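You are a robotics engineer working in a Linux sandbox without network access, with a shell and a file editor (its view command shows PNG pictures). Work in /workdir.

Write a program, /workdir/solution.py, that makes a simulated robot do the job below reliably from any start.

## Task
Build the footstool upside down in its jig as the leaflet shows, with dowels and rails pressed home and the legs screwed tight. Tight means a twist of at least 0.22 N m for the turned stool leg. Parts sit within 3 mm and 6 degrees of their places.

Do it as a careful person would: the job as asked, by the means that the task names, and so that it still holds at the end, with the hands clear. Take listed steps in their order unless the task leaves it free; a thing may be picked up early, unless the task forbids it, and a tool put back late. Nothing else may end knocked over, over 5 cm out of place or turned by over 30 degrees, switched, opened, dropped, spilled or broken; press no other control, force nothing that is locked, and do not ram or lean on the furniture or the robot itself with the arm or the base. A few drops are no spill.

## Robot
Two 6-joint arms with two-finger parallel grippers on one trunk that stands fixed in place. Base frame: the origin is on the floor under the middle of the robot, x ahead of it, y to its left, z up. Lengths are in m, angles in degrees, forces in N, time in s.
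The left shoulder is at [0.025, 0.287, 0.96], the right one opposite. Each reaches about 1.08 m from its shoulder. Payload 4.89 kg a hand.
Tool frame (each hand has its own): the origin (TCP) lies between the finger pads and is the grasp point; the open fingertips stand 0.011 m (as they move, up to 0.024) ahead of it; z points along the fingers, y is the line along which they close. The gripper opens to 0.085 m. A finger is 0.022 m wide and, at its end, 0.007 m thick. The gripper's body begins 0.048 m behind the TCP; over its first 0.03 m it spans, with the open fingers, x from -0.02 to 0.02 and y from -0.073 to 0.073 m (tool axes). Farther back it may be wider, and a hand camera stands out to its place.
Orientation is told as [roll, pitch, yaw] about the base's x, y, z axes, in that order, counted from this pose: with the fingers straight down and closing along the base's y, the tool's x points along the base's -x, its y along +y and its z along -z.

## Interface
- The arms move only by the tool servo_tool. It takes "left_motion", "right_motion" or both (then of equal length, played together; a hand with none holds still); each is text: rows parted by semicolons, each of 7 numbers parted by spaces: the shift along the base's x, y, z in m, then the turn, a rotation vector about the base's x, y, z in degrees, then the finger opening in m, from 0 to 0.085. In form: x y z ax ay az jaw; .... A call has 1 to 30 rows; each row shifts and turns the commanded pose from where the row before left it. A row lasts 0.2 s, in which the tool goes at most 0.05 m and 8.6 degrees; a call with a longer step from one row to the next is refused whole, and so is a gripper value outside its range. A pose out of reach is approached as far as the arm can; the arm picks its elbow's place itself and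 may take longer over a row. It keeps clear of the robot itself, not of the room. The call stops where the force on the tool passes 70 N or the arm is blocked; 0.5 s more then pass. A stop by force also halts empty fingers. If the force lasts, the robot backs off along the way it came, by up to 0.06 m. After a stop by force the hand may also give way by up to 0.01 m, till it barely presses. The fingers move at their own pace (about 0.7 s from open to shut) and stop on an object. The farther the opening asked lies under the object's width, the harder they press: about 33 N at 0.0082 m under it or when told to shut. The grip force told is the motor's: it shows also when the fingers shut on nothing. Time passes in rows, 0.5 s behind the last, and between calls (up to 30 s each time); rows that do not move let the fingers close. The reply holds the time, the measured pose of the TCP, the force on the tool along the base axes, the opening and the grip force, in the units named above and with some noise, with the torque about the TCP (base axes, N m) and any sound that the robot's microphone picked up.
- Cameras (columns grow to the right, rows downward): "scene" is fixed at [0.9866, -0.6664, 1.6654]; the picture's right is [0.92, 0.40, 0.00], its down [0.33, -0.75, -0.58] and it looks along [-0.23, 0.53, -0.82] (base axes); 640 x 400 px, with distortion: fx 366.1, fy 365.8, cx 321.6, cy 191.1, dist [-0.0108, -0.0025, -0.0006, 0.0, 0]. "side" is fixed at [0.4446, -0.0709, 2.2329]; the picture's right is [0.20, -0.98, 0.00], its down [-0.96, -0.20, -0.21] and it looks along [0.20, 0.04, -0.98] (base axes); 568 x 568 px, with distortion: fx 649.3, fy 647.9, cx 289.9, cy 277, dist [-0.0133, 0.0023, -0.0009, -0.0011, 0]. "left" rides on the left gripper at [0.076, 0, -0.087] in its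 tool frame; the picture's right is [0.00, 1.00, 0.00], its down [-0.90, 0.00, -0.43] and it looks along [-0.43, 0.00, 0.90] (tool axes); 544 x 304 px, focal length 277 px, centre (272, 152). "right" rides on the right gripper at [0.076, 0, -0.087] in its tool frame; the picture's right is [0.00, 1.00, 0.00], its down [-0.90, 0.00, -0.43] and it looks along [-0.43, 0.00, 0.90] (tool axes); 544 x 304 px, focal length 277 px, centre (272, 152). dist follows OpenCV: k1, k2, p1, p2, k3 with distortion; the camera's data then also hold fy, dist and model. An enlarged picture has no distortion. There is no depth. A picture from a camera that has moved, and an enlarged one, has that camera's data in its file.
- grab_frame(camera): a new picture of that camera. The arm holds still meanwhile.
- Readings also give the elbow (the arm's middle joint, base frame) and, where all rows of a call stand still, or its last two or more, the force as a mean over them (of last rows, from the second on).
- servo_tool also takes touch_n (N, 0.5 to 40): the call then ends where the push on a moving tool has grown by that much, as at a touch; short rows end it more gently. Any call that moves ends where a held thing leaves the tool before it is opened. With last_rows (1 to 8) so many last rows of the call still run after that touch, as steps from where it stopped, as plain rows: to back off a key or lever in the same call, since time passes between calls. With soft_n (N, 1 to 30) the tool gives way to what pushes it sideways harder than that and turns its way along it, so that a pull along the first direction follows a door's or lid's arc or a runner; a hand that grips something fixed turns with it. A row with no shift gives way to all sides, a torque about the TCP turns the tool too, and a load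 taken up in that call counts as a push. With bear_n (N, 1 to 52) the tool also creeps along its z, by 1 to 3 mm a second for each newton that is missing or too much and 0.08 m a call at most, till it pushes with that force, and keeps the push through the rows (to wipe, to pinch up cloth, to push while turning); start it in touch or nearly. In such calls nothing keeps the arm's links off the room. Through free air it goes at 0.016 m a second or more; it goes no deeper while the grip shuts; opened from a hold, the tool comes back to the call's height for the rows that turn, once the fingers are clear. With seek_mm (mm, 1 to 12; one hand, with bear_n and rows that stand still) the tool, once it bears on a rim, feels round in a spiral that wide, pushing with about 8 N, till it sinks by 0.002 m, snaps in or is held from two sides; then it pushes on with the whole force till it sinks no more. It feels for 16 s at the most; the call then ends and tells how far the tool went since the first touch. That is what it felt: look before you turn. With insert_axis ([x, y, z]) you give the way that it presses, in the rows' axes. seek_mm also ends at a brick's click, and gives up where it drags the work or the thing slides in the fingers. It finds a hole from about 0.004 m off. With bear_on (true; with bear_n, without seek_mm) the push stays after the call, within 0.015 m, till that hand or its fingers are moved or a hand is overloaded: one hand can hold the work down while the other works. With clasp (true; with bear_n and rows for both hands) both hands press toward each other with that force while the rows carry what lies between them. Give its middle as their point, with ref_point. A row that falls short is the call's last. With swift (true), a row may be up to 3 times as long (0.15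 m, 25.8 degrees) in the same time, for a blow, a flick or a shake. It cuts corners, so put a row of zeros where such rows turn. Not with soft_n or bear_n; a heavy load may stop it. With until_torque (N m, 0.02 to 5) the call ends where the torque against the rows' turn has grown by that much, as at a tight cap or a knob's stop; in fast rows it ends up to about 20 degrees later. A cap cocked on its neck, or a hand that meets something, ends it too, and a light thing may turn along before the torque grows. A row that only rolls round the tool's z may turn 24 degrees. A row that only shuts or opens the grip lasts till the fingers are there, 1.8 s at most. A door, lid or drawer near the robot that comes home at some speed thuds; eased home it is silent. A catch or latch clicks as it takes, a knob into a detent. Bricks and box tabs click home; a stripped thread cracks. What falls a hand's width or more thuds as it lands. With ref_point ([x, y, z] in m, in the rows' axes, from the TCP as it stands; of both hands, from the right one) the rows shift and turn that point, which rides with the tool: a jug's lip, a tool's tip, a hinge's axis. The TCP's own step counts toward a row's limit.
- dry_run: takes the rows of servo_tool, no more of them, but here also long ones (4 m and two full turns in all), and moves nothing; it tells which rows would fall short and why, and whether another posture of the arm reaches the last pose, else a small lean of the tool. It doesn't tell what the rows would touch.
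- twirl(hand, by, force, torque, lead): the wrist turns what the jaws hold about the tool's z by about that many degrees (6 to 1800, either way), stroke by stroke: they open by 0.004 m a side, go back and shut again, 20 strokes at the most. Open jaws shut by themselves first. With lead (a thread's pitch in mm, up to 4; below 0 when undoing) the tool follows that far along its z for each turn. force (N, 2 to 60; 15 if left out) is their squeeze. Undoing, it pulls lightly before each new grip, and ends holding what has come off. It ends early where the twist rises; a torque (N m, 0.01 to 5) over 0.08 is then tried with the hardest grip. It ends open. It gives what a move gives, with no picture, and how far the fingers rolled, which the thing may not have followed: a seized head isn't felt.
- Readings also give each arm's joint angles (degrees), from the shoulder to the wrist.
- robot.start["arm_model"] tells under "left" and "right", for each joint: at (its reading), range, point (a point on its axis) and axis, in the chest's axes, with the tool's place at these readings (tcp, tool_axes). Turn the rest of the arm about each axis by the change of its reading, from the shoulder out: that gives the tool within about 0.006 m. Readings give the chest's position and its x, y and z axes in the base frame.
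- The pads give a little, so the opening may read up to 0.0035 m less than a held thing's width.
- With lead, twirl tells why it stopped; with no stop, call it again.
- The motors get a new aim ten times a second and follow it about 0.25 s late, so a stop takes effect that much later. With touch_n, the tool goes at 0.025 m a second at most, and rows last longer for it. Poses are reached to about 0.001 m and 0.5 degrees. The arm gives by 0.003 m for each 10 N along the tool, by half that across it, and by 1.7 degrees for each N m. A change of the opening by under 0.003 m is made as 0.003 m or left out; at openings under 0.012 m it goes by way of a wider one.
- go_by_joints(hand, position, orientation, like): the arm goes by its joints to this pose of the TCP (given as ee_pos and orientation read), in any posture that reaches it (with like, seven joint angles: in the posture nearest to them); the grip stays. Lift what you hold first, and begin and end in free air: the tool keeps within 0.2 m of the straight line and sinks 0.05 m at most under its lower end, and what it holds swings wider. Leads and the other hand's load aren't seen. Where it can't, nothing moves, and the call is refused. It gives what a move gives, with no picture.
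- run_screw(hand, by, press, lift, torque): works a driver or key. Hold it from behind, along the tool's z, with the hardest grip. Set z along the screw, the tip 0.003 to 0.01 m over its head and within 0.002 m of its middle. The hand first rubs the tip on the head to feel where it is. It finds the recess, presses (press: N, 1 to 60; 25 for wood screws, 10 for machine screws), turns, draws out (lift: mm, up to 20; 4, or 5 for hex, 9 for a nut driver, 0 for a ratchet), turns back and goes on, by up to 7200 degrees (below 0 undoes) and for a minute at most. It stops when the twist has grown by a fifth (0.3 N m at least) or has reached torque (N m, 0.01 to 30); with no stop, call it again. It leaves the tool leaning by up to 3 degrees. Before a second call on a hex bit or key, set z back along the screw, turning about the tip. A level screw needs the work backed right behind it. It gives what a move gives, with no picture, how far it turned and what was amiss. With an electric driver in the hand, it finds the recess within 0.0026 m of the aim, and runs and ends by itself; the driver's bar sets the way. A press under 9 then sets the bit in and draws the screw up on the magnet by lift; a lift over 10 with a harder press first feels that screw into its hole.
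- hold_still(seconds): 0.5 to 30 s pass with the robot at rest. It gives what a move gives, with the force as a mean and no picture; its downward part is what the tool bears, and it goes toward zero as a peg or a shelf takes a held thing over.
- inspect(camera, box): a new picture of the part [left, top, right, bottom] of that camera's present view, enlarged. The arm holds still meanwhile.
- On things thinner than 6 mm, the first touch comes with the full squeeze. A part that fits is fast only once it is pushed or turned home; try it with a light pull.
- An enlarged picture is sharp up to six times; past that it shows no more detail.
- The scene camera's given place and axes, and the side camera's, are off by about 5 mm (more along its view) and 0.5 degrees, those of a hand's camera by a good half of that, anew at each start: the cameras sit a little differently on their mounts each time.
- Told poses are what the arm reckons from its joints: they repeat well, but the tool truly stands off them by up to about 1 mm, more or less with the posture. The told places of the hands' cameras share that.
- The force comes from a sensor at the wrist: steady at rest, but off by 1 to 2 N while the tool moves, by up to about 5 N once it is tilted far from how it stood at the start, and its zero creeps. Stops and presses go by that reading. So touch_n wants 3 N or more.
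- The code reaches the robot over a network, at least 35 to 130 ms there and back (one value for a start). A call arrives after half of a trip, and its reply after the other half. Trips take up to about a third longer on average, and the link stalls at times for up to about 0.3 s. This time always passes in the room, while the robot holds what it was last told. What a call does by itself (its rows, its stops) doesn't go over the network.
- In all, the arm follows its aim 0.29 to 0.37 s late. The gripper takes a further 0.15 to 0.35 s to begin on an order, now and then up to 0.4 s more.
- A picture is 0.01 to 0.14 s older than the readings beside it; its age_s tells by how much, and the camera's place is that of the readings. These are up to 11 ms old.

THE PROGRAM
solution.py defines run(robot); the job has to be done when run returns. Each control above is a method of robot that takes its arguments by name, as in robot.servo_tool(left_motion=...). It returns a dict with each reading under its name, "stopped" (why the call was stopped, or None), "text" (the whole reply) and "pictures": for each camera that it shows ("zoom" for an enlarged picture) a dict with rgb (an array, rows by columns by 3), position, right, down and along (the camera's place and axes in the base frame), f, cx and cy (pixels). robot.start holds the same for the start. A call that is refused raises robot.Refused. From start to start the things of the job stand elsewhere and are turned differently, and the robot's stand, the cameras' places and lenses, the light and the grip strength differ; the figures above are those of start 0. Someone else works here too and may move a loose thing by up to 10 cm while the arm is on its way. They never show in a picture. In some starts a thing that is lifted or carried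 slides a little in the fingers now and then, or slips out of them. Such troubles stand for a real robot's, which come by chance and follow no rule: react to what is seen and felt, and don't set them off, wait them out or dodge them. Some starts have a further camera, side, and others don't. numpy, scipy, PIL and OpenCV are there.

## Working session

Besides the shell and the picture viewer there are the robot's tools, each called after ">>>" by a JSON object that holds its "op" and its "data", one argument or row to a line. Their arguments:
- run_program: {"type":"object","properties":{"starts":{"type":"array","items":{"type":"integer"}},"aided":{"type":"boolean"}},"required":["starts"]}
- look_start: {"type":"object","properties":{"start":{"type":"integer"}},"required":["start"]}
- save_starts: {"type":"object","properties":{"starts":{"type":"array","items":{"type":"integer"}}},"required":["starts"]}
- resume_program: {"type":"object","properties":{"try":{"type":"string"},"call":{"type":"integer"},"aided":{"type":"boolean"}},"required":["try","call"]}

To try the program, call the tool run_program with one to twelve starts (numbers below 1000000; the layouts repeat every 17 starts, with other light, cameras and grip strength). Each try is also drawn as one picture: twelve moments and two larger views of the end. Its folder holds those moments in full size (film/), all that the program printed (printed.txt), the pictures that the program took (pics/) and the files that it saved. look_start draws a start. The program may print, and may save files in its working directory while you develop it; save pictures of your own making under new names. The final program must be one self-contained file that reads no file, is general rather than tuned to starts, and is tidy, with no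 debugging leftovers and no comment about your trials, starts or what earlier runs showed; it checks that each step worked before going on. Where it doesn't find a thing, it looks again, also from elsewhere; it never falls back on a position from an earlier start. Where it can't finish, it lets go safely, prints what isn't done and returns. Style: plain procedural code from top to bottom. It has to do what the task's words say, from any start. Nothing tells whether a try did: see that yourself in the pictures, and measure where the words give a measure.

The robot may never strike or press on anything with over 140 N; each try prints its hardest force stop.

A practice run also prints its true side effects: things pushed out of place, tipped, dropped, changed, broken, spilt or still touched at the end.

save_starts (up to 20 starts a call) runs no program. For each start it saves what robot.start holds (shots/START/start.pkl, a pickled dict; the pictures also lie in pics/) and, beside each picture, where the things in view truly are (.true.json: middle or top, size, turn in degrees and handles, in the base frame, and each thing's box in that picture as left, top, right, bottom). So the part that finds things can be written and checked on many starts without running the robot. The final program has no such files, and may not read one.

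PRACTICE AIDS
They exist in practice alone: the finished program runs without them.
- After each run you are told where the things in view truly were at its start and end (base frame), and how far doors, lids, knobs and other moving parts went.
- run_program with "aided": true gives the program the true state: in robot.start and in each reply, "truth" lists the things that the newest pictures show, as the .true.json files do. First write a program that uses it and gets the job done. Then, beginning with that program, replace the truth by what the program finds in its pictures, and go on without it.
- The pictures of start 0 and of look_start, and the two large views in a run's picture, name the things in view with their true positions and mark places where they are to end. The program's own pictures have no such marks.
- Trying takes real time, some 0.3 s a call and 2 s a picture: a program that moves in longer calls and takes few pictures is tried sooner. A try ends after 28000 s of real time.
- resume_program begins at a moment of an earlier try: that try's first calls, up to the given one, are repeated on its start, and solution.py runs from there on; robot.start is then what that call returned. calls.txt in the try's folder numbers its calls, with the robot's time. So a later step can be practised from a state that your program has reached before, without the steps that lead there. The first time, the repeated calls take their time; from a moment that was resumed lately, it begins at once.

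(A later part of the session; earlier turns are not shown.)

```bash
cd /workdir; sed -n 80,112p src/20_robot.py; echo -------; cat src/40_fitting.py src/50_finding.py
```

```text
                      [(0, 0, -0.066, 0.02), (0, 0.02, -0.072, 0.022), (0, -0.02, -0.072, 0.022)],
                      grid([0], (-0.025, 0.025), [-0.09], [0.021]), grid([0], [0], (-0.125, -0.15), [0.042]),
                      packed((-0.054, -0.018, -0.124), (-0.03, 0.018, -0.082), 0.012),
                      [(0.082, 0, -0.1, 0.021), (0.055, 0, -0.115, 0.01)]])


def robot_balls(hand):
    """One arm with its gripper, where it is now, as balls in the base frame."""
    _, centres, radii = arm_layout(hand, joints_now(hand))
    balls = gripper_balls(job.reading[hand + "_grip_width"])
    return np.vstack([centres, apply(tool_now(hand), balls[:, :3])]), np.concatenate([radii, balls[:, 3]])


def clearance(centres, radii, things, limit=0.03):
    """For each row of balls, the least gap between them and the things, up to the limit."""
    flat, sizes = centres.reshape(-1, 3), np.broadcast_to(radii, centres.shape[:-1]).ravel()
    gaps, lows, highs = np.full(len(flat), limit), flat.T - sizes - limit, flat.T + sizes + limit
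    for thing in things:
        corners = apply(thing.pose, thing.shape.corners).T
        near = np.flatnonzero(lows[2] < corners[2].max())
        for k in (1, 0):
            near = near[(lows[k, near] < corners[k].max()) & (highs[k, near] > corners[k].min())]
        if len(near):
            gaps[near] = np.minimum(gaps[near], distance(thing, flat[near]) - sizes[near])
    return gaps.reshape(centres.shape[:-1]).min(axis=-1)


def bench_clearance(centres, radii):
    """For each row of balls, the least gap between them and the bench top."""
    ahead_of_bench = job.bench_front - centres[..., 0]
    return (np.maximum(centres[..., 2] - job.bench_z, ahead_of_bench) - radii).min(axis=-1)


-------
# ---------------------------------------------------------------- fitting shapes to pictures

# How far from the outline edges are sought, round by round.
REACHES = (0.003, 0.002, 0.001, 0.0005)


def outline(thing, eye):
    """Points and directions of those edges and contours of a thing that face the eye."""
    eye = apply(inverse(thing.pose), eye)
    points, tangents, face, other_face = thing.shape.edges.transpose(1, 0, 2)
    to_eye = unit(eye - points)
    facing = np.maximum(dot(face, to_eye), dot(other_face, to_eye)) > 0.08
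    points, tangents = [points[facing]], [tangents[facing]]
    if len(thing.shape.profile):
        height, radius, outward, upward = thing.shape.profile.T[..., None]
        toward = unit(eye * (1, 1, 0))
        share = (radius - upward * (eye[2] - height) / outward) / (length(eye[:2]) + 1e-9)
        seen = np.abs(share[:, 0]) < 0.95
        for side in (1, -1):
            out = share * toward + side * np.sqrt(np.maximum(1 - share ** 2, 0)) * np.cross(UP, toward)
            points.append((radius * out + height * UP)[seen])
            tangents.append((outward * UP - upward * out)[seen])
    return apply(thing.pose, np.vstack(points)), np.vstack(tangents) @ thing.pose[:3, :3].T


def visible_outline(thing, view, things):
    """The outline that a view shows, as points and the normals of their planes of sight."""
    eye = camera_pose(view)[:3, 3]
    points, tangents = outline(thing, eye)
    pixels, depths = project(view, points)
    normals = np.cross(unit(points - eye), tangents)
    keep = (length(normals) > 0.3) & np.all((pixels > 4) & (pixels < np.array(view.seen.shape[::-1]) - 5), axis=1)
    keep[keep] = view.robot[tuple(np.int32(pixels[keep, ::-1].T + 0.5))] > depths[keep] - 0.002
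    if keep.any():
        keep[keep] = ~hidden(points[keep], eye, without(things, thing))
    return points[keep], unit(normals[keep])


def edge_matches(view, points, normals, reach):
    """Looks across each outline point for the nearest edge in the picture.

    Gives the normals in pixels per metre, the edges' offsets in pixels and how plain they are (0 to 1)."""
    pixels, depths = project(view, points)
    across = normals @ camera_pose(view)[:3, :2]
    scale = view.focal / depths / length(across)
    across = unit(across)
    width = np.clip(reach * scale, 1.0, 12)[:, None]
    steps = np.arange(-np.ceil(2 * width.max()) - 1, np.ceil(2 * width.max()) + 1.1, 0.75)
    dx, dy = (sample(slope, pixels[:, None] + steps[:, None] * across[:, None]) for slope in view.slopes)
    nx, ny = across.T[..., None, None]
    contrast, askew = length(dx * nx + dy * ny), length(dx * ny - dy * nx)
    before, at, after = contrast[:, :-2], contrast[:, 1:-1], contrast[:, 2:]
    offsets = steps[1:-1] + 0.375 * (after - before) / np.maximum(2 * at - before - after, 1e-9)
    plain = np.maximum(at - 1.5 * askew[:, 1:-1], 0) * ((at >= before) & (at > after))
    plain = plain ** 2 / (plain ** 2 + 0.025 ** 2)
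    best = np.arange(len(points)), (plain * np.exp(-0.5 * (steps[1:-1] / width) ** 2)).argmax(axis=1)
    return normals * scale[:, None], np.where(plain[best] > 0, offsets[best], 0), plain[best]


def twist_rows(points, normals, frame):
    """How a shift and a turn in a frame's axes, about its origin, move outline points across their edges."""
    normals = normals @ frame[:3, :3]
    return np.hstack([normals, np.radians(np.cross(apply(inverse(frame), points), normals))])


def twist_of(frame):
    return np.concatenate([frame[:3, 3], turn_between(np.eye(4), frame)])


def robust_step(rows, offsets, weights, spread, drift, tolerance):
    """Least squares that shuns outliers; the unknowns, already off by drift, stay within about spread."""
    step = np.zeros(rows.shape[1])
    for _ in range(4):
        weighted = rows.T * weights / (1 + ((offsets - rows @ step) / tolerance) ** 2) ** 2
        step = np.linalg.solve(weighted @ rows + np.diag(spread ** -2.0), weighted @ offsets - drift / spread ** 2)
    return step


def best_motion(group, views, things, spread, reaches, frame):
    """The motion that puts a rigid group of things on its edges in the views.

    The spread is how far it may go along and about the frame's axes. The score tells how much of the
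    outline is then seen, and the firmness the same for the direction of motion that is shown worst."""
    spread, moved = np.array(spread, dtype=float), np.eye(4)
    others = without(things, *group)
    for reach in reaches:
        copies = [new_thing(thing.kind, frame @ moved @ inverse(frame) @ thing.pose) for thing in group]
        found = [(points, *edge_matches(view, points, normals, reach))
                 for view in views for thing in copies if in_view(view, thing)
                 for points, normals in [visible_outline(thing, view, others + copies)] if len(points)]
        if not found:
            return SimpleNamespace(motion=np.eye(4), score=0.0, firmness=0.0, evidence=0)
        points, normals, offsets, plain = map(np.concatenate, zip(*found))
        rows = twist_rows(points, normals, frame)
        step = robust_step(rows, offsets, plain, spread, twist_of(moved), np.maximum(2 * reach * length(normals), 1.2))
        moved = pose(step[:3], step[3:]) @ moved
    support = plain * np.exp(-((offsets - rows @ step) / (0.8 + 0.0005 * length(normals))) ** 4)
    shown, possible = ((rows.T * weights) @ rows + np.diag(spread ** -2.0) for weights in (support, 1))
    return SimpleNamespace(motion=frame @ moved @ inverse(frame), score=support.sum() / (len(points) + 15),
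                           firmness=np.linalg.eigvals(np.linalg.solve(possible, shown)).real.min(),
                           evidence=len(points))


def fit(thing, views, spread, reaches=REACHES, frame=None):
    """A copy of a thing, moved onto its edges. Its score falls where bare bench shows through it."""
    frame = pose(thing.pose[:3, 3]) if frame is None else frame
    result = best_motion([thing], views, job.things, spread, reaches, frame)
    fitted = new_thing(thing.kind, result.motion @ thing.pose)
    fitted.score = result.score - 2 * bench_share(fitted, views)
    fitted.firmness, fitted.evidence = result.firmness, result.evidence
    return fitted


def in_view(view, thing):
    pixel, depth = project(view, thing.pose[:3, 3])
    margin = view.focal * thing.shape.radius / depth
    return depth > 0.02 and np.all((pixel > -margin) & (pixel < np.array(view.seen.shape[::-1]) + margin))


def bench_share(thing, views):
    """How much of the room that a thing should fill shows bare bench in the views."""
    points = apply(thing.pose, thing.shape.core)
    seen, bench, _ = sum((sample(view.masks, project(view, points)[0]).sum(axis=0)
                          for view in views if in_view(view, thing)), np.zeros(3))
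    return bench / (seen + 5)


def calibrate(seat_thing, views):
    """Finds how the cameras sit on their mounts, together with the seat's pose."""
    spread = np.array([0.01, 0.01, 0.01, 0.01, 0.01, 2] + [0.005, 0.005, 0.008, 0.5, 0.5, 0.5] * 2)
    for reach in (0.006, 0.005, 0.004, 0.003, 0.002, 0.002, 0.001, 0.001, 0.0005, 0.0005):
        found = []
        for view in views:
            points, normals = visible_outline(seat_thing, view, job.things)
            if len(points):
                normals, offsets, plain = edge_matches(view, points, normals, reach)
                rows = np.zeros((len(points), 3, 6))
                rows[:, 0] = twist_rows(points, normals, seat_thing.pose)
                rows[:, 1 + HANDS.index(view.hand)] = -twist_rows(points, normals, camera_pose(view))
                found.append((rows.reshape(-1, 18), offsets, plain, np.maximum(2 * reach * length(normals), 1.2)))
        rows, offsets, plain, tolerance = map(np.concatenate, zip(*found))
        drift = np.concatenate([np.zeros(6)] + [twist_of(job.mount[hand]) for hand in HANDS])
        seat_step, *mount_steps = (pose(*step) for step in
                                   robust_step(rows, offsets, plain, spread, drift, tolerance).reshape(3, 2, 3))
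        seat_thing.pose = seat_thing.pose @ seat_step
        job.mount = {hand: job.mount[hand] @ step for hand, step in zip(HANDS, mount_steps)}


# ---------------------------------------------------------------- finding things on the bench

# The bench is mapped in cells; a map's rows run along x and its columns along y.
CELL = 0.0015
MAP_CORNER = np.array([0.45, -0.85])
MAP_SIZE = (620, 1180)

# How each kind may rest: its turn from upright, the turn after which it looks the same from above,
# and how far its pose may differ from that (along and about x, y and z).
LEVEL = (0.004, 0.004, 0.0015, 0.2, 0.2, 4)
UPRIGHT = (0.004, 0.004, 0.0015, 3, 3, 4)
LOOSE = (0.005, 0.005, 0.005, 8, 8, 8)
RESTS = {
    "seat": [((0, 0, 0), 180, LEVEL)],
    "leaflet": [((0, -60, 0), 90, (0.01, 0.01, 0.01, 0.2, 4, 2))],
    "leg holder": [((0, 0, 0), 180, LEVEL)],
    "dowel holder": [((0, 0, 0), 180, LEVEL)],
    "long rail": [((0, 0, 0), 180, UPRIGHT), ((90, 0, 0), 360, LOOSE)],
    "short rail": [((0, 0, 0), 180, UPRIGHT), ((90, 0, 0), 360, LOOSE)],
    "leg": [((0, 0, 0), 1, UPRIGHT), ((0, 91, 0), 360, LOOSE), ((180, 0, 0), 1, UPRIGHT)],
    "block": [((0, 0, 0), 360, UPRIGHT), ((90, 0, 0), 180, LOOSE), ((-84.9, 35.2, 35.2), 360, LOOSE)],
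    "dowel": [((0, 0, 0), 1, LOOSE), ((0, 90, 0), 180, LOOSE)],
}
SUPPORTS = (0, 0.011, 0.018, 0.024, 0.033, 0.042, 0.051, 0.06)


def cells(points):
    """The map's rows and columns at these places."""
    return np.clip(np.int32((points[..., :2] - MAP_CORNER) / CELL + 0.5), 0, np.array(MAP_SIZE) - 1)


def level_map(views, z):
    """What the views show at one height: where a thing could be, and the edges there, as doubled angles."""
    seen, bench, wood, first, second = np.zeros((5, *MAP_SIZE), dtype=np.float32)
    for view in views:
        camera = camera_pose(view)
        corners = (grid((0, view.seen.shape[1]), (0, view.seen.shape[0])) - view.centre) / view.focal
        rays = np.column_stack([corners, np.ones(4)]) @ camera[:3, :3].T
        reach = np.clip(rays * (camera[2, 3] - z) / np.maximum(-rays[:, 2:], 0.01), -0.6, 0.6)
        low, high = (pick(cells(camera[:3, 3] + reach), axis=0) for pick in (np.min, np.max))
        if np.all(high - low > 5):
            lens = np.array([[view.focal, 0, view.centre[0]], [0, view.focal, view.centre[1]], [0, 0, 1]])
            x, y = MAP_CORNER + low * CELL
            to_view = lens @ inverse(camera)[:3] @ np.array([[0, CELL, x], [CELL, 0, y], [0, 0, z], [0, 0, 1]])
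            tones, masks = (cv2.warpPerspective(image, to_view, (high - low)[::-1].tolist(),
                                                flags=cv2.INTER_LINEAR | cv2.WARP_INVERSE_MAP)
                            for image in (view.tones, view.masks))
            dx, dy = (cv2.Sobel(tones, cv2.CV_32F, k, 1 - k, scale=1 / 8) for k in (0, 1))
            xx, yy, xy = (cv2.transform(product, np.ones((1, 3))) for product in (dx * dx, dy * dy, dx * dy))
            masks = cv2.split(masks)
            weight = cv2.erode(masks[0], np.ones((5, 5))) / (xx + yy + 0.05 ** 2)
            for total, share in zip((seen, bench, wood, first, second), (*masks, (xx - yy) * weight, 2 * xy * weight)):
                total[low[0]:high[0], low[1]:high[1]] += share
    bare = bench > 0.3 + 0.12 * seen
    return SimpleNamespace(room=(seen > 0.9) & ~bare, bare=bare, wood=wood / (seen + 0.1),
                           edges=np.dstack([first / (seen + 1), second / (seen + 1)]))


def find_bench(views):
    """Notes the bench top's colour in each camera, how far each cell lies inside it, and its front edge."""
    job.bench_warmth = {hand: np.median([np.percentile(view.warmth[view.seen], 20)
                                         for view in views if view.hand == hand]) for hand in HANDS}
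    for view in views:
        sort_colours(view)
    bare = cv2.morphologyEx(np.uint8(level_map(views, job.bench_z).bare), cv2.MORPH_OPEN, np.ones((31, 31)))
    patches = [rim for rim in cv2.findContours(bare, cv2.RETR_EXTERNAL, cv2.CHAIN_APPROX_SIMPLE)[0]
               if cv2.contourArea(rim) * CELL ** 2 > 0.02]
    if not patches:
        raise Trouble("the bench is not to be seen", None)
    top = cv2.fillConvexPoly(np.zeros_like(bare), np.int32(cv2.boxPoints(cv2.minAreaRect(np.vstack(patches)))), 1)
    job.inset = cv2.distanceTransform(np.pad(top, 1), cv2.DIST_L2, 5)[1:-1, 1:-1] * CELL
    job.bench_front = MAP_CORNER[0] + CELL * np.flatnonzero(top.any(axis=1))[0]


def height_map(things):
    """How high the things stand over the bench, cell by cell."""
    heights = np.zeros(MAP_SIZE, dtype=np.float32)
    for thing in sorted(things, key=top_of):
        footprint = cv2.convexHull(cells(apply(thing.pose, thing.shape.corners))[:, ::-1].copy())
        cv2.fillConvexPoly(heights, footprint, top_of(thing) - job.bench_z)
    return heights


def top_of(thing):
    return apply(thing.pose, thing.shape.corners)[:, 2].max()


def bottom_of(thing):
    return apply(thing.pose, thing.shape.corners)[:, 2].min()


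def proposals(kind, rest, support, spots, levels, count):
    """The poses, at the given spots and resting at the support's height, whose outline shows best."""
    turn, period, _ = rest
    thing = new_thing(kind, pose(turn=turn))
    thing.pose[2, 3] = job.bench_z + support - bottom_of(thing)
    points, tangents = outline(thing, np.array([0.001, 0.002, 100.0]))
    z = points[:, 2].min() if kind == "leaflet" else np.median(points[:, 2])
    keep = (np.abs(points[:, 2] - z) < 0.008) & (np.abs(tangents[:, 2]) < 0.8)
    points, tangents = (part[keep][::keep.sum() // 50 + 1] for part in (points, tangents))
    core = apply(thing.pose, thing.shape.core)
    core = core[np.abs(core[:, 2] - z) < 0.013]
    core = core[::len(core) // 24 + 1] * (0.9, 0.9, 1)
    level, stride = levels(round(z / 0.003) * 0.003), min(1 + int(thing.shape.radius / 0.06), 2)
    middle = np.zeros(3) if kind != "leaflet" else points.mean(axis=0) * (1, 1, 0)
    spots = np.argwhere((spots & (cv2.dilate(np.uint8(level.room), np.ones((3, 3))) > 0))[::stride, ::stride]) * stride
    places, spots = spots * CELL + MAP_CORNER, spots @ (MAP_SIZE[1], 1)
    edges = cv2.GaussianBlur(level.edges, (0, 0), 0.6 * stride).view(np.complex64)
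    best, yaws = np.zeros(len(spots)), np.zeros(len(spots))

    def around(image, chosen, offsets):
        steps = np.int32(np.round(offsets[:, :2] / CELL)) @ (MAP_SIZE[1], 1)
        return image.take(spots[chosen, None] + steps, mode="clip")

    for yaw in np.arange(-period // 2, period // 2, min(np.degrees(1.6 * stride * CELL / thing.shape.radius), 15)):
        spin = pose(turn=(0, 0, yaw))
        fits = np.arange(len(spots))
        for probes in (core[::5], core):
            fits = fits[around(level.room, fits, apply(spin, probes - middle)).mean(axis=1) > 0.7]
        across = np.complex64(-(unit(apply(spin, tangents)[:, :2]) @ (1, -1j)) ** 2)
        scores = (around(edges, fits, apply(spin, points - middle)) @ across).real / len(points)
        better = scores > best[fits]
        best[fits[better]], yaws[fits[better]] = scores[better], yaw
    found = []
    while len(found) < count and len(best) and best.max() > 0.1:
        k = best.argmax()
        found.append((best[k], pose((*places[k], 0), (0, 0, yaws[k])) @ pose(-middle) @ thing.pose))
        best[length(places - places[k]) < min(0.5 * thing.shape.radius, 0.015)] = 0
    return found


def with_fittings(thing):
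    """A thing with what is fixed to it: the seat's studs and the jig's stops, or a holder's pegs."""
    fittings = []
    if thing.kind == "seat":
        fittings += [("stud", pose((x, y, STUD_HEIGHT / 2))) for x, y in STUDS]
        fittings += [("stop", pose((x, y, -0.0125))) for x, y in grid((-0.1315, 0.1315), (-0.045, 0.045))]
        fittings += [("stop", pose((x, y, -0.0125), (0, 0, 90))) for x, y in grid((-0.05, 0.05), (-0.1615, 0.1615))]
    if thing.kind == "leg holder":
        fittings += [("peg", pose((x, 0, 0.014))) for x in np.arange(-1.5, 2) * 0.068]
    thing.fittings = [new_thing(kind, thing.pose @ place) for kind, place in fittings]
    return [thing] + thing.fittings


def overlaps(thing, things):
    """Whether a thing reaches well into one of the others. Pins do not count, as they fit into bores."""
    def inside(a, b):
        return np.mean(distance(a, apply(b.pose, b.shape.core)) < -0.001) > 0.08

    pins = ("peg",) if thing.kind == "dowel" else ("peg", "dowel") if "rail" in thing.kind else ("peg", "stud")
    return any(inside(thing, other) or inside(other, thing) for other in things if other.kind not in pins
               and length(other.pose[:3, 3] - thing.pose[:3, 3]) < other.shape.radius + thing.shape.radius)


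def candidates(kind, rests, supports, askew, views, levels, area, count):
    """Things of a kind, resting in one of these ways at one of these heights, fitted to the views. One that lies
    askew may be propped up by anything within its reach."""
    heights = height_map([thing for thing in job.things if thing.kind != "leg" or is_upright(thing)])
    within_reach = cv2.dilate(heights, np.ones((int(1.5 * SHAPES[kind].radius / CELL) | 1,) * 2))
    things = []
    for rest in rests:
        props = within_reach if askew or kind == "leg" and rest[2] is LOOSE else heights
        found = []
        for support in supports if kind in PARTS else (0,):
            spots = area & (heights < support + 0.004) & (props > support - 0.004)
            spots &= job.inset > (0.06 if kind == "leaflet" else 0)
            if spots.any():
                found += proposals(kind, rest, support, spots, levels, count)
        found.sort(key=lambda pair: -pair[0])
        things += [settle(kind, frame, LOOSE if askew else rest[2], views) for _, frame in found[:(2 + askew) * count]]
    things.sort(key=lambda thing: -thing.score)
    for share in (1, 0.6, 0.3) if askew else ():
        things = sorted((jolt(thing, views) for thing in things[:int(2 * share * count)]), key=lambda thing: -thing.score)
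    return things


def jolt(thing, views):
    """The best fit that is met by jolting a thing's pose at random, again and again."""
    half = thing.shape.corners.max(axis=0)
    swing = np.minimum(np.degrees(0.012 / length(half * (1 - np.eye(3)))), 25)
    for _ in range(12):
        frame = thing.pose @ pose(job.chance.normal(0, 0.002 + 0.12 * half), job.chance.normal(0, swing))
        thing = max(thing, settle(thing.kind, frame, LOOSE, views), key=lambda thing: thing.score)
    return thing


def turn_holes_right(rail_thing, views):
    """Turns the model of a rail over if its holes show on the other side."""
    both = [fit(new_thing(rail_thing.kind, rail_thing.pose @ pose(turn=(roll, 0, 0))), views, LOOSE, REACHES[2:])
            for roll in (0, 180)]
    if (both[1].score - 0.3) * both[1].evidence > (both[0].score - 0.3) * both[0].evidence + 12:
        rail_thing.pose = both[1].pose


def is_upright(thing):
    return abs(thing.pose[2, 2]) > 0.99


def settle(kind, frame, spread, views):
    """A thing fitted from a rough pose. One that has sunk into the bench or into another thing loses score."""
    thing = fit(new_thing(kind, frame), views, spread, (max(0.04 * SHAPES[kind].radius, 0.003), 0.003, 0.0015, 0.0005))
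    thing.score -= overlaps(thing, job.things) + (kind in PARTS) * 50 * max(job.bench_z - bottom_of(thing) - 0.002, 0)
    return thing


def missing(kind):
    return PARTS.get(kind, 1) - sum(thing.kind == kind for thing in job.things)


def identify(views, area, thorough):
    """Adds the things that the model of the bench lacks, the plainest first."""
    levels = functools.lru_cache(None)(lambda z: level_map(views, z))
    for least_score, rests, supports, askew in ((0.56, 1, SUPPORTS[:1], False), (0.56, 3, SUPPORTS, False),
                                                (0.44 if thorough else 0.52, 3, SUPPORTS, True)):
        for kind in filter(missing, PARTS if askew else RESTS):
            for thing in candidates(kind, RESTS[kind][:rests], supports, askew, views, levels, area, missing(kind) + 3):
                if missing(kind) and thing.score > least_score and not overlaps(thing, job.things):
                    job.things += with_fittings(thing)
```

```bash
cd /workdir; cat src/55_stock.py; cat src/80_run.py
```

```text
# ---------------------------------------------------------------- keeping the model of the bench true

LANES = (-0.48, -0.27, -0.06, 0.2, 0.48)
ROWS = ((0.52, 0.74, -0.04), (0.76, 0.74, 0.06), (0.74, 0.96, -0.06), (0.97, 0.96, 0.04))
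OTHER_LANES = (-0.64, -0.38, -0.16, 0.08, 0.34, 0.64)
OTHER_ROWS = ((0.45, 0.66, 0.04), (0.88, 0.74, -0.04), (0.84, 1.08, 0.04))


def relocate(group, motion):
    for thing in group:
        thing.pose = motion @ thing.pose


def steady(part):
    """Takes the noise out of the pose of a part that stands or lies level on the bench or the seat."""
    axis = part.pose[:3, 2]
    level_axis = np.sign(axis[2]) * UP if abs(axis[2]) > 0.7 else unit(axis * (1, 1, 0))
    level = turned(part.pose, np.degrees(np.cross(axis, level_axis)), part.pose[:3, 3])
    if length(apply(level, part.shape.corners) - apply(part.pose, part.shape.corners)).max() < 0.0022:
        part.pose = level
    for ground in (job.bench_z, job.bench_z + SEAT_THICKNESS):
        if abs(bottom_of(part) - ground) < 0.002:
            part.pose = shifted(part.pose, (ground - bottom_of(part)) * UP)


def follow_seat(views):
    """Moves the model of the stool to where the views show it, as the seat has some play in the jig."""
    relocate(stool(), pose((job.bench_z + SEAT_THICKNESS - job.seat.pose[2, 3]) * UP))
    spread = (0.002, 0.002, 0.0003, 1e-4, 1e-4, 0.4)
    relocate(stool(), best_motion(stool(), views, job.things, spread, REACHES, job.seat.pose).motion)


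def height_in(place, views, part=None):
    """How high over its place the views show a part that is engaged there; None if they show none."""
    goal, found = job.seat.pose @ place.local, []
    probe = part or new_thing(place.kind, goal)
    believed = probe.pose
    for height in np.arange(0.001, HANDLING[place.kind].engaged + 0.004, 0.004):
        probe.pose = shifted(goal, height * UP)
        found.append(fit(probe, views, (0.0005, 0.0005, 0.003, 1, 1, 0.5), REACHES[1:]))
    probe.pose = believed
    best = max(found, key=lambda thing: thing.score + 0.3 * thing.firmness)
    offsets = apply(best.pose, best.shape.corners) - apply(goal, best.shape.corners)
    lowest = best.shape.corners[:, 2] < best.shape.corners[:, 2].min() + 0.002
    plain = best.score * (1 + 12 / (best.evidence + 3)) > 0.42
    if not plain or length(offsets[lowest, :2].mean(axis=0)) > 0.002 or not is_upright(best):
        return None
    return offsets[:, 2].mean() + np.ptp(offsets[:, 2]) / 4


def take_stock(views, area, thorough):
    """Brings the model up to date with new views: what is still there, what has gone and what is new."""
    follow_seat(views)
    for thing in loose(*RESTS):
        found = fit(thing, views, UPRIGHT if thing.kind in PARTS else LEVEL)
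        if found.score < (0.42 if found.evidence > 100 else -0.2):
            job.things = without(job.things, thing, *thing.fittings)
        elif found.evidence > 100:
            relocate([thing] + thing.fittings, found.pose @ inverse(thing.pose))
    for place in open_places():
        goal = job.seat.pose @ place.local
        if sum(in_view(view, new_thing(place.kind, goal)) for view in views) >= 3:
            job.things, place.part = without(job.things, place.part), None
            height = height_in(place, views) if missing(place.kind) else None
            if height is not None:
                place.part = new_thing(place.kind, shifted(goal, height * UP))
                job.things.append(place.part)
    identify(views, area, thorough)
    for part in loose():
        if "rail" in part.kind:
            turn_holes_right(part, views)
        steady(part)
    job.just_looked = True


def open_places():
    """The places that are still to be done in the leaflet's present step."""
    to_do = [place for place in job.places if not place.done]
    return [place for place in to_do if place.kind == to_do[0].kind]


def look_again(spot):
    """Looks round a spot, and then farther afield for as long as a part is missing."""
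    spot = np.append(np.clip(spot[:2], (job.bench_front + 0.05, -0.6), (1.05, 0.6)), job.bench_z)
    lanes = sorted(LANES, key=lambda y: abs(y - spot[1]))
    near = length(grid(*map(np.arange, MAP_SIZE)) * CELL + MAP_CORNER - spot[:2]).reshape(MAP_SIZE) < 0.2
    views = look_round(spot, 0.32, [min(HANDS, key=lambda hand: length(BASE[hand] - spot))])
    take_stock(views, near, False)
    for some, rows, thorough in ((lanes[:2], ROWS, False), (lanes[2:], ROWS, True), (OTHER_LANES, OTHER_ROWS, True)):
        if any(map(missing, PARTS)):
            views += sweep(sorted(some), rows)
            take_stock(views, job.inset > 0, thorough)


def survey():
    """Finds the bench and the seat, calibrates the cameras on the seat, and finds all the other things."""
    views = []
    for lanes, rows in ((LANES, ROWS), (OTHER_LANES, OTHER_ROWS)):
        views += sweep(lanes, rows)
        find_bench(views)
        levels = functools.lru_cache(None)(lambda z: level_map(views, z))
        for seat_thing in candidates("seat", RESTS["seat"], (0,), False, views, levels, job.inset > 0, 1)[:1]:
            calibrate(seat_thing, views)
            job.seat = seat_thing if fit(seat_thing, views, LEVEL).score > 0.4 else None
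        if job.seat:
            break
    else:
        raise Trouble("the seat is not to be seen", None)
    job.things, job.bench_z = with_fittings(job.seat), job.seat.pose[2, 3] - SEAT_THICKNESS
    identify(views, job.inset > 0, True)
    views += look_round(job.seat.pose[:3, 3], 0.24)
    before = job.seat.pose
    calibrate(job.seat, views)
    job.seat.pose = pose(job.seat.pose[:3, 3], turn_between(np.eye(4), job.seat.pose) * UP)
    relocate(job.seat.fittings, job.seat.pose @ inverse(before))
    job.bench_z = job.seat.pose[2, 3] - SEAT_THICKNESS
    take_stock(views, job.inset > 0, True)
    if any(map(missing, PARTS)):
        take_stock(views + sweep(OTHER_LANES, OTHER_ROWS), job.inset > 0, True)


def has_changed(view, spot):
    """Whether a view shows, near a spot, bare bench in place of a part or wood in place of the bench."""
    if any(bench_share(part, [view]) > 0.35 for part in loose() if distance(part, spot) < 0.15):
        return True
    camera, wood = camera_pose(view), view.masks[::3, ::3, 2] > 0
    pixels = 3 * np.argwhere(wood)[:, ::-1]
    rays = np.column_stack([(pixels - view.centre) / view.focal, np.ones(len(pixels))]) @ camera[:3, :3].T
    points = camera[:3, 3] + rays * (camera[2, 3] - job.bench_z) / np.maximum(-rays[:, 2:], 0.01)
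    stray = np.zeros(wood.shape, dtype=np.uint8)
    stray[wood] = ((length(points - spot) < 0.15) & (job.inset[tuple(cells(points).T)] > 0.02)
                   & ~hidden(points, camera[:3, 3], job.things))
    return cv2.erode(stray, np.ones((4, 4))).sum() > 3


# ---------------------------------------------------------------- the job

def carry_aside(plan):
    pick(plan)
    put_down(plan.goal)
    plan.part.tried, plan.part.shifts = [], plan.part.shifts + 1
    if plan.part.kind == "block" and not is_upright(plan.part):
        job.things = without(job.things, plan.part)
        look_again(plan.goal[:3, 3])


def stand_aside(things, keep_clear):
    """Puts the first of the things that can be moved in a free spot, and tells whether there was one."""
    for thing in things:
        plan = thing.shifts < 4 and can_be_taken(thing) and plan_aside(thing, [job.seat, thing, *keep_clear])
        if plan:
            carry_aside(plan)
            return True
    return False


def work_free(parts):
    """Makes one of the parts easier to get at: moves what is in the way, or slides it out. False if it cannot."""
    in_the_way = [blockers(part, can_be_taken) for part in parts]
    if any(stand_aside(things, parts) for things in sorted(in_the_way, key=len)):
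        return True
    for part in parts:
        push = part.shifts < 6 and not can_be_taken(part) and plan_drag(part)
        if push:
            part.shifts += 1
            drag(push)
            return True
    in_the_way = sum(in_the_way + [blockers(part, plan_drag) for part in parts], [])
    return any(stand_aside([thing] + blockers(thing, can_be_taken), parts) for thing in in_the_way)


def next_step():
    """Does the next thing that can be done; False if there is none."""
    places = open_places()
    for place in places:
        if place.part:
            finish(place)
            return True
    for part in loose():
        part.stances = {}
    parts = loose(places[0].kind)
    covers = [leg for leg in loose("leg") if not is_upright(leg) and bottom_of(leg) > job.bench_z + 0.005]
    for cover in sorted(covers, key=lambda leg: -top_of(leg)) if any(map(missing, PARTS)) else ():
        spot = cover.pose[:3, 3]
        if stand_aside([cover], loose()):
            look_again(spot)
            return True
    if not parts:
        return False
    base = min(BASE.values(), key=lambda base: sum(length(part.pose[:3, 3] - base) for part in parts))
    places.sort(key=lambda place: -length((job.seat.pose @ place.local)[:3, 3] - base))
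    for place in places:
        plan = plan_fitting(parts, place)
        if plan:
            pick(plan)
            set_in(place, plan.goal)
            finish(place, plan.hand)
            return True
    plan = any(map(can_be_taken, parts)) and plan_regrip(parts, places)
    if plan:
        carry_aside(plan)
        return True
    near_seat = [part for part in without(loose(), *parts) if distance(job.seat, part.pose[:3, 3]) < 0.1]
    return stand_aside(parts, []) or work_free(parts) or stand_aside(near_seat, parts)


def clear_hands():
    """Puts a held part back, or else down where it is, and draws the hands out from among the parts."""
    if job.hold:
        hand = job.hold.hand
        try:
            move(hand, shifted(tool_now(hand), 0.02 * UP), 0.007)
            put_down(job.hold.origin)
        except Trouble:
            if job.hold:
                lower(hand, shifted(tool_now(hand), (job.bench_z - bottom_of(job.hold.part)) * UP), 4)
                release(hand)
    for hand in HANDS:
        if arm_clearance(hand, [joints_now(hand)], job.opening[hand], job.things, other_arm=False)[0] < 0.012:
            move(hand, backed(tool_now(hand), 0.05), 0.005, touch_n=10)


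def build():
    """Works through the leaflet's steps; after a step that went wrong it clears the hands and looks again."""
    spot, stuck = None, 0
    for _ in range(4 * len(job.places)):
        if stuck > 3 or not open_places():
            return
        try:
            if spot is not None:
                clear_hands()
                look_again(spot)
            spot, kind = None, open_places()[0].kind
            stuck = 0 if next_step() else stuck + 1
            if stuck:
                raise Trouble(f"no {kind} is to be had", (loose(kind) + [job.seat])[0].pose[:3, 3])
        except Trouble as trouble:
            print(f"Looking again: {trouble.args[0]}.")
            spot = trouble.args[1]


def run(robot):
    vars(job).update(
        robot=robot, reading=robot.start, plain=robot.start["pictures"], chance=np.random.default_rng(0),
        opening=dict.fromkeys(HANDS, OPEN), mount=dict.fromkeys(HANDS, np.eye(4)), bench_warmth=dict.fromkeys(HANDS, 0),
        bench_z=BENCH_HEIGHT, bench_front=MAP_CORNER[0], things=[], seat=None, hold=None, snapped=False,
        places=[SimpleNamespace(kind=kind, local=local, part=None, done=False)
                for kind in PARTS for local in HANDLING[kind].places])
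    for stage in (survey, build, clear_hands, lambda: park("left"), lambda: park("right")):
        try:
            if job.seat or stage is not build:
                stage()
        except (Trouble, robot.Refused) as trouble:
            print(f"Stopped: {trouble.args[0]}.")
    undone = [place.kind for place in job.places if not place.done]
    print("Not done: " + ", ".join(f"{undone.count(kind)} x {kind}" for kind in PARTS if kind in undone) + "."
          if undone else "The footstool is built.")
```

```bash
cd /workdir; cat src/60_planning.py
```

```text
# ---------------------------------------------------------------- choosing grips

JAW_ROOM = 0.008


def grip_pose(tilt, aside, below, roll, width):
    """The tool leaning toward -x, with its fingertips' middle that far along x from a point and below it."""
    return (pose((aside, 0, -below), (0, -tilt, 0)) @ pose(turn=(0, 0, roll)) @ FINGERS_DOWN
            @ pose((0, 0, -fingertip(width))))


def make_grips(top, width, ways, leans=(0,), for_fitting=True):
    """Grips from a frame on a part's top, closing along its y, for ways of (cost, tilt, aside, below) in mm.

    With a lean, the tool takes the part that much askew, and the part turns to the pads as they shut."""
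    grips = []
    for cost, tilt, aside, below in ways:
        pads = top @ pose((aside / 1000, 0, -below / 2000))
        for roll, lean in grid((0, 180), leans):
            grips.append(SimpleNamespace(
                cost=cost + 0.3 * (roll == 0 and tilt > 0) + abs(lean) / 4, width=width, for_fitting=for_fitting,
                pose=top @ grip_pose(tilt, aside / 1000, below / 1000, roll, width),
                askew=pads @ pose(turn=(lean, 0, 0)) @ inverse(pads),
                opening=width + JAW_ROOM + below / 1000 * np.sin(np.radians(abs(lean)))))
    return grips


def dowel_grips():
    """Grips that put enough of the pads on a dowel. The deep ones, and those end to end, only serve to shift it."""
    ways = []
    for tilt, aside, below in grid((0, 15, 30, 45, 60), (-8, -4.5, -2, 0, 3, 6, 8), (4, 7, 10, 13)):
        axis = np.column_stack([np.zeros((60, 2)), -np.arange(60) / 2000])
        across, _, ahead = apply(inverse(grip_pose(tilt, aside / 1000, below / 1000, 0, 0.01)), axis).T
        covered = np.sum((np.abs(across) < 0.011) & (ahead < fingertip(0.01))) / 2
        if covered > 5.5 and (abs(aside) < 8 or tilt < 20):
            ways.append((tilt / 22 + abs(aside) / 8 + (abs(aside) > 7) + 0.3 * max(12 - covered, 0), tilt, aside, below))
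    deep = [(4 + below / 30, tilt, 3.3 - 11 * np.cos(np.radians(tilt)), below)
            for tilt, below in [*grid((45, 60, 90), (15, 22, 28)), (90, 34)]]
    endwise = [(6 + abs(aside) / 8, 0, aside, below) for aside, below in grid((0, 7.5, -7.5), (8.5, 7))]
    return (make_grips(pose(0.015 * UP), 0.01, ways) + make_grips(pose(0.015 * UP), 0.01, deep, for_fitting=False)
            + make_grips(pose(turn=(90, 0, 0)) @ pose(0.005 * UP), 0.03, endwise, for_fitting=False))


def rail_grips(size):
    """Grips from the rail's top and, to stand one on end that has fallen over, from its other faces."""
    places = (0, -25, 25, -50, *(size / 2 - 20) * np.array([1, -1]))
    ways = [(tilt / 20 + abs(aside) / 25 + 2 * (below < 10), tilt, aside, below)
            for tilt, aside, below in grid((0, 15, 30, 45), places, (18, 8))]
    grips = make_grips(pose(RAIL_HEIGHT / 2 * UP), 0.02, ways, (0, 12, -12, 20, -20))
    ways = [(3 + abs(tilt - 40) / 20 + abs(aside) / 25, tilt, aside, 18 - 11 * np.sin(np.radians(tilt)))
            for tilt, aside in grid((0, 15, 30, 45), places)]
    for turn, depth, width in ((90, 0.02, RAIL_HEIGHT), (-90, 0.02, RAIL_HEIGHT), (180, RAIL_HEIGHT, 0.02)):
        grips += make_grips(pose(turn=(turn, 0, 0)) @ pose(depth / 2 * UP), width, ways, (0, 15, -15), False)
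    return grips


def block_grips():
    """Grips across the block's parallel sides; to fetch it nearer, across a slanted side and a corner; and to tip
    one over that stands on a side, across its flat faces."""
    ways = [(0, 0, 0, 12), (0.7, 15, 0, 12), (1.5, 30, 0, 11), (2.5, 45, 0, 10), (2, 0, 0, 7), (4, 60, 0, 12)]
    slanted = [(2 + tilt / 20, tilt, 12 - 11 * np.cos(np.radians(tilt)), 17) for tilt in (0, 15, 30, 45, 55, 65)]
    grips = []
    for side in (0, 180):
        grips += make_grips(pose((0, 0.0033, BLOCK_HEIGHT / 2), (0, 0, side)), 0.035, ways, (0, 12, -12))
        for mirror in (1, -1):
            top = pose((-0.0175 * mirror, 0.0033, BLOCK_HEIGHT / 2), (0, 0, side - 45 * mirror))
            grips += make_grips(top, 0.06, slanted, (0, 8, -8), for_fitting=False)
    ways = [(4 + (below < 0), tilt, 0, below) for tilt, below in grid(range(0, 181, 15), (3, -6))]
    return grips + make_grips(pose(turn=(-90, 0, 0)), BLOCK_HEIGHT, ways, (0, 18, -18), for_fitting=False)


def leg_grips():
    """Grips on the leg's foot and, for one that is lying, all along it."""
    ways = [(0, 0, 0, 30), (0.6, 15, 0, 30), (1.3, 30, 0, 24), (2.2, 45, 4, 22), (2.6, 60, 6, 60), (2.6, 75, 8, 70),
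            (3, 90, 10, 70), (3.5, 90, 5, 70), (4, 60, 6, 18), (4.5, 90, 8, 12), (3.5, 75, 6, 40), (4.5, 90, 4, 40)]
    others = [(4, 115, 6, 80), (5, 135, 4, 80), (5, 90, 6, 105), (6, 90, 6, 138), (6, 115, 4, 135), (6, 90, 3, 15)]
    top = pose(LEG_LENGTH / 2 * UP)
    return make_grips(top, 0.032, ways) + make_grips(top, 0.032, others, for_fitting=False)


def handling(kind, places, spins, grips, other_rest, meets, engaged, touch):
    """How a kind of part is fitted. Its places are in the seat's frame, and spins turn it into a pose that is
    just the same. Where it cannot be stood upright, it is put down in its other rest. It meets its mate, and
    may be let go, at these heights; touch is the push to lower it by."""
    def is_clear(grip):
        balls = gripper_balls(grip.width + JAW_ROOM)
        return np.min(distance(new_thing(kind, inverse(grip.pose)), balls[:, :3]) - balls[:, 3]) > 0.001

    return SimpleNamespace(places=places, spins=np.array(spins), other_rest=pose(turn=other_rest), meets=meets,
                           grips=sorted(filter(is_clear, grips), key=lambda grip: grip.cost),
                           engaged=engaged, touch=touch)


ROUND = [pose(turn=(0, 0, yaw)) for yaw in range(0, 360, 15)]
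OVER = pose(turn=(0, 180, 0))
HANDLING = {kind: handling(kind, *rules) for kind, rules in {
    "dowel": ([pose((x, y, DOWEL_HEIGHT - 0.015)) for x, y in HOLES],
              ROUND + [spin @ OVER for spin in ROUND], dowel_grips(), (0, 90, 0), 0.0125, 0.007, 7),
    "long rail": ([pose((x, 0, RAIL_HEIGHT / 2), (0, 0, 90)) for x in (0.10, -0.10)],
                  ROUND[::12], rail_grips(280), (0, 90, 0), DOWEL_HEIGHT, 0.012, 12),
    "short rail": ([pose((0, y, RAIL_HEIGHT / 2)) for y in (0.13, -0.13)],
                   ROUND[::12], rail_grips(179), (0, 90, 0), RAIL_HEIGHT, 0.012, 12),
    "block": ([pose((x, y, BLOCK_HEIGHT / 2), (0, 0, np.degrees(np.arctan2(-np.sign(x), np.sign(y)))))
               for x, y in STUDS], [np.eye(4), OVER], block_grips(), (13.7, -37.6, 0), STUD_HEIGHT, 0.024, 8),
    "leg": ([pose((x, y, BLOCK_HEIGHT + LEG_LENGTH / 2)) for x, y in STUDS],
            ROUND, leg_grips(), (0, 91, 0), STUD_HEIGHT - BLOCK_HEIGHT, 0.008, 8),
}.items()}


def stances(hand, ways, opening, things):
    """Ways are rows of stacks of tool poses. For each column: the joints at its first pose, and what it
    costs to go through all its poses, which is infinite where one is out of reach or not clear."""
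    joints, reached = solve_arm(hand, np.array(ways))
    bend, roll = np.degrees(joints[..., 2].min(axis=0)), np.degrees(joints[..., 5])
    able = reached.all(axis=0) & (bend > 11) & (np.abs(roll).max(axis=0) < 165) & (np.ptp(roll, axis=0) < 60)
    gaps = np.full(len(able), 0.03)
    for row in joints:
        if able.any():
            gaps[able] = np.minimum(gaps[able], arm_clearance(hand, row[able], opening, things, other_arm=False))
            able &= gaps > 0.0008
    cost = 500 * np.maximum(0.006 - gaps, 0) + 30 * (0.03 - gaps) + np.maximum(35 - bend, 0) / 15
    return joints[0], np.where(able, cost + 0.5 * np.abs(joints[0, :, 4] - np.pi / 2), np.inf)


def way_in(hand, tools):
    """The poses by which a hand comes to a grip, backward from there; in the last one it stands off to look."""
    inward = unit((BASE[hand] - tools[..., :3, 3]) * (1, 1, 0))
    return [shifted(backed(tools, back), aside * inward)
            for back, aside in ((0, 0), (0.012, 0), (0.03, 0), (0.055, 0.01), (0.08, 0.02))]


def pick_stances(hand, part, grip):
    """The stances for taking a part by a grip, one for each of its spins. They are kept for one step."""
    if (hand, id(grip)) not in part.stances:
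        tools = part.pose @ HANDLING[part.kind].spins @ grip.askew @ grip.pose
        ways = way_in(hand, tools) + [shifted(tools, 0.02 * UP)]
        part.stances[hand, id(grip)] = stances(hand, ways, grip.opening, without(job.things, part))
    return part.stances[hand, id(grip)]


def place_stances(hand, kind, goal, heights, grip):
    """The stances for bringing a part down through these heights over a goal, one for each of its spins."""
    ways = [shifted(goal @ HANDLING[kind].spins @ grip.pose, height * UP) for height in heights]
    return stances(hand, ways + [backed(ways[-1], by) for by in (0.02, 0.05)], grip.width + JAW_ROOM, job.things)


def lies_free(part, others):
    """Whether a part can be lifted without lifting one of the other things."""
    lifted = apply(np.array([shifted(part.pose, rise * UP) for rise in (0, 0.008, 0.016, 0.03)]), part.shape.core)
    gaps = clearance(lifted, 0.0, others)
    return gaps[1:].min() > min(gaps[0], 0) - 0.002


def plan_carry(parts, goal, heights, grips):
    """The cheapest way to take one of the parts to a goal by one of the grips, or None."""
    kind, options = parts[0].kind, []
    spins, parts = HANDLING[kind].spins, [part for part in parts if lies_free(part, without(job.things, part))]
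    for grip in grips:
        if options and grip.cost + 0.8 > min(option.cost for option in options):
            break
        for hand in HANDS:
            if not solve_arm(hand, goal @ spins @ grip.pose)[1].any():
                continue
            takeable = [part for part in parts if pick_stances(hand, part, grip)[1].min() < np.inf]
            ends, end_costs = place_stances(hand, kind, goal, heights, grip) if takeable else (None, None)
            for part in takeable:
                starts, start_costs = pick_stances(hand, part, grip)
                costs = grip.cost + start_costs[:, None] + end_costs + 0.3 * length(starts[:, None] - ends)
                costs += sum(3 if old is grip else 1.5 for old in part.tried)
                a, b = np.unravel_index(costs.argmin(), costs.shape)
                if costs[a, b] < np.inf:
                    options.append(SimpleNamespace(cost=costs[a, b], hand=hand, part=part, grip=grip,
                                                   spin=spins[a], goal=goal @ spins[b], end=ends[b]))
    for plan in sorted(options, key=lambda option: option.cost)[:4]:
        grip = plan.grip
        start = solve_arm(plan.hand, shifted(plan.part.pose @ plan.spin @ grip.askew @ grip.pose, 0.02 * UP))[0]
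        if find_path(plan.hand, start, plan.end, grip.width, without(job.things, plan.part),
                     load_of(plan.part, grip.pose), other_arm=False):
            return plan
    return None


def has_room(kind, frame, things):
    return clearance(apply(frame, SHAPES[kind].core)[None], 0.0, things)[0] > 0.01


def plan_fitting(parts, place):
    """The cheapest way to take one of the parts straight to its place, or None."""
    rules, goal = HANDLING[place.kind], job.seat.pose @ place.local
    heights = (rules.meets + 0.025, rules.meets + 0.012, rules.meets, rules.engaged - 0.002)
    grips = [grip for grip in rules.grips if grip.for_fitting]
    return plan_carry(parts, goal, heights, grips) if has_room(place.kind, goal, loose()) else None


def resting(kind, point, upright):
    """The poses in which a part can be put down on a point: upright, or else lying, on end or about to tip over."""
    turns = ROUND[:1] if upright and len(SHAPES[kind].profile) else ROUND[::2]
    turns = turns if upright else turns @ HANDLING[kind].other_rest
    frames = [shifted(turn, point - bottom_of(new_thing(kind, turn)) * UP) for turn in turns]
    return [frame for frame in frames if has_room(kind, frame, without(job.things, job.seat))
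            and job.inset[tuple(cells(apply(frame, SHAPES[kind].corners)).T)].min() > 0.02]


def plan_resting(parts, frame):
    """The cheapest way to put one of the parts down in a pose, or None."""
    return plan_carry(parts, frame, (0.025, 0.012, 0), HANDLING[parts[0].kind].grips)


def can_be_taken(part):
    return lies_free(part, without(job.things, part)) and any(
        pick_stances(hand, part, grip)[1].min() < np.inf for grip in HANDLING[part.kind].grips for hand in HANDS)


def holds_without(gone, test, part):
    """Whether a part would pass a test if some things were gone."""
    things = job.things
    job.things, copy = without(things, part, *gone), new_thing(part.kind, part.pose)
    passed = bool(test(copy))
    job.things = things
    return passed


def blockers(part, test):
    """A few loose parts without which a part would pass a test; none if that does not help."""
    gone = sorted(without(loose(), part), key=lambda other: -distance(other, part.pose[:3, 3]))
    if not holds_without(gone, test, part):
        return []
    for other in list(gone):
        if holds_without(without(gone, other), test, part):
            gone = without(gone, other)
    return gone


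def free_points(kind, liking, count):
    """The points of the bench that are liked best among those with room for a part."""
    room = cv2.distanceTransform(np.uint8(height_map(job.things) == 0), cv2.DIST_L2, 5) * CELL
    points = grid(np.arange(0.5, 1.1, 0.03), np.arange(-0.7, 0.7, 0.03), [job.bench_z])
    room = np.minimum(room, job.inset - 0.03)[tuple(cells(points).T)]
    far = np.min([length(points - BASE[hand]) for hand in HANDS], axis=0)
    likings = liking(points) + 2 * np.minimum(room, SHAPES[kind].radius + 0.06) - 4 * np.maximum(far - 0.8, 0)
    likings[room < min(SHAPES[kind].radius + 0.015, 0.05)], best = -np.inf, []
    while len(best) < count and likings.max() > -np.inf:
        best.append(points[likings.argmax()])
        likings[length(points - best[-1]) < 0.06] = -np.inf
    return best


def plan_regrip(parts, places):
    """A way to put one of the parts down where either hand can take it on to one of the places, or None."""
    kind = parts[0].kind
    on_seat = apply(job.seat.pose, [(0, 0, 0), (-0.03, 0, 0), (0, -0.05, 0), (0, 0.05, 0)])
    on_bench = free_points(kind, lambda points: -length(points - on_seat[1] + (0.2, 0, 0)), 8)
    rests = [(point, True) for point in (*on_seat, *on_bench)] + [(point, False) for point in on_bench if kind != "block"]
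    for point, upright in rests:
        options = []
        for frame in resting(kind, point, upright):
            plan, standing = plan_resting(parts, frame), [new_thing(kind, frame)]
            onward = plan and next(filter(None, (plan_fitting(standing, place) for place in places)), None)
            if onward:
                options.append((plan.cost + onward.cost, plan))
        if options:
            return min(options, key=lambda pair: pair[0])[1]
    return None


def plan_aside(part, keep_clear):
    """A way to put a part down well away from some things and from the arms' way to them, or None."""
    def liking(points):
        spots = [thing.pose[:3, 3] for thing in keep_clear]
        ways = np.vstack([np.linspace(spot, min(BASE.values(), key=lambda base: length(base - spot)), 12)[:5]
                          for spot in spots])
        away = np.min([distance(thing, points) for thing in keep_clear], axis=0)
        away = np.minimum(away, length(points[:, None, :2] - ways[:, :2]).min(axis=1))
        return 3 * np.minimum(away, 0.18) - 0.5 * length(points - part.pose[:3, 3])

    for upright in (True, False):
        for point in free_points(part.kind, liking, 8):
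            plans = list(filter(None, (plan_resting([part], frame) for frame in resting(part.kind, point, upright))))
            if plans:
                return min(plans, key=lambda plan: plan.cost)
    return None


def plan_push(points, part, slide=np.zeros(3)):
    """The cheapest way to push down on one of the points with shut fingertips, and slide on from it; or None."""
    options = []
    for hand in HANDS:
        for tilt, aside in ((0, 0), (0, 0.008), (15, 0.011), (30, 0.011), (45, 0.011), (52, 0.011)):
            edge = aside * np.array([np.cos(np.radians(tilt)), -np.sin(np.radians(tilt))])
            tools = np.array([pose(point) @ spin @ grip_pose(tilt, *edge, roll, 0.0)
                              for point in points for spin in ROUND for roll in (0, 180)])
            ways = [shifted(tools, by) for by in (0.025 * UP, 0.012 * UP, 0 * UP, slide / 2, slide)]
            joints, costs = stances(hand, ways, 0.0, without(job.things, part))
            costs += tilt / 15 + 2 * (tilt == 0 and aside > 0) + 0.5 * length(joints - joints_now(hand))
            options.append(SimpleNamespace(cost=costs.min(), hand=hand, tool=tools[costs.argmin()], slide=slide))
    best = min(options, key=lambda option: option.cost)
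    return best if best.cost < np.inf else None


def plan_drag(part):
    """A way to slide a part that cannot be gripped toward where it can be; or None. A round one that lies
    rolls at half the fingers' pace, and only a short way at a time."""
    others, middle, axis = without(job.things, part), part.pose[:3, 3], part.pose[:3, 2]
    core, rolls = apply(part.pose, part.shape.core), len(part.shape.profile) and abs(axis[2]) < 0.7
    if rolls:
        points = [middle + height * axis + radius * UP for height, radius, _, _ in part.shape.profile[4:-4:3]]
    else:
        points = [np.append(0.9 * point[:2] + 0.1 * middle[:2], point[2] + 0.002)
                  for point in core[core[:, 2] > top_of(part) - 0.005][::2]]
    slides = np.array([far * way for far in (0.015, 0.025, 0.04, 0.06, 0.1) for way in circle(16)])
    gaps = np.array([clearance(core + 0.002 * UP + np.linspace(0, 1, 11)[:, None, None] * slide, 0.0, others)
                     for slide in slides])
    far = np.min([length(middle + slides - BASE[hand]) for hand in HANDS], axis=0)
    across = rolls * np.outer(slides @ unit(np.cross(UP, axis)), unit(np.cross(UP, axis)))
    merits = 3 * gaps[:, -1] - 2 * np.maximum(far, 0.9) - 0.3 * length(slides) - 2 * length(across)
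    for k in [k for k in np.argsort(-merits) if gaps[k].min() > min(gaps[k, 0], 0.004) - 0.002][:16]:
        moved = new_thing(part.kind, shifted(part.pose, slides[k]))
        if job.inset[tuple(cells(moved.pose[:3, 3]))] > 0.04 and holds_without([part], can_be_taken, moved):
            slide = (slides[k] + across[k]) * 0.008 / max(length(across[k]), 0.008)
            by_lead = sorted(points, key=lambda point: length(point - middle - 0.02 * unit(slide)))
            push = plan_push(by_lead[:3], part, slide) or plan_push(by_lead, part, slide)
            if push:
                return push
    return None


def plan_strokes(leg, goal):
    """The hand, and the tool's poses along the longest clockwise stroke round a leg, for screwing it on."""
    options = []
    for hand in HANDS:
        for tilt, below in ((0, 0.03), (10, 0.03), (20, 0.03), (30, 0.024), (40, 0.02)):
            for roll in (0, 180):
                grip = shifted(grip_pose(tilt, 0, below, roll, 0.03), (LEG_LENGTH / 2 + 0.003) * UP)
                tools = np.array([goal @ pose(turn=(0, 0, yaw)) @ grip for yaw in range(0, -360, -8)])
                joints, costs = stances(hand, [tools, backed(tools, 0.05)], 0.05, without(job.things, leg))
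                for first in range(len(tools)):
                    run = (first + np.arange(29)) % len(tools)
                    smooth = np.append(True, np.abs(np.diff(joints[run], axis=0)).max(axis=1) < 0.5)
                    run = run[np.logical_and.accumulate(smooth & (costs[run] < 3))]
                    if len(run) > 4:
                        options.append((40 / len(run) + tilt / 30 + costs[run].max()
                                        + 0.1 * length(joints[first] - joints_now(hand)), hand, tools[run]))
    if not options:
        raise Trouble("a leg cannot be reached for turning", goal[:3, 3])
    return min(options, key=lambda option: option[0])[1:]
```

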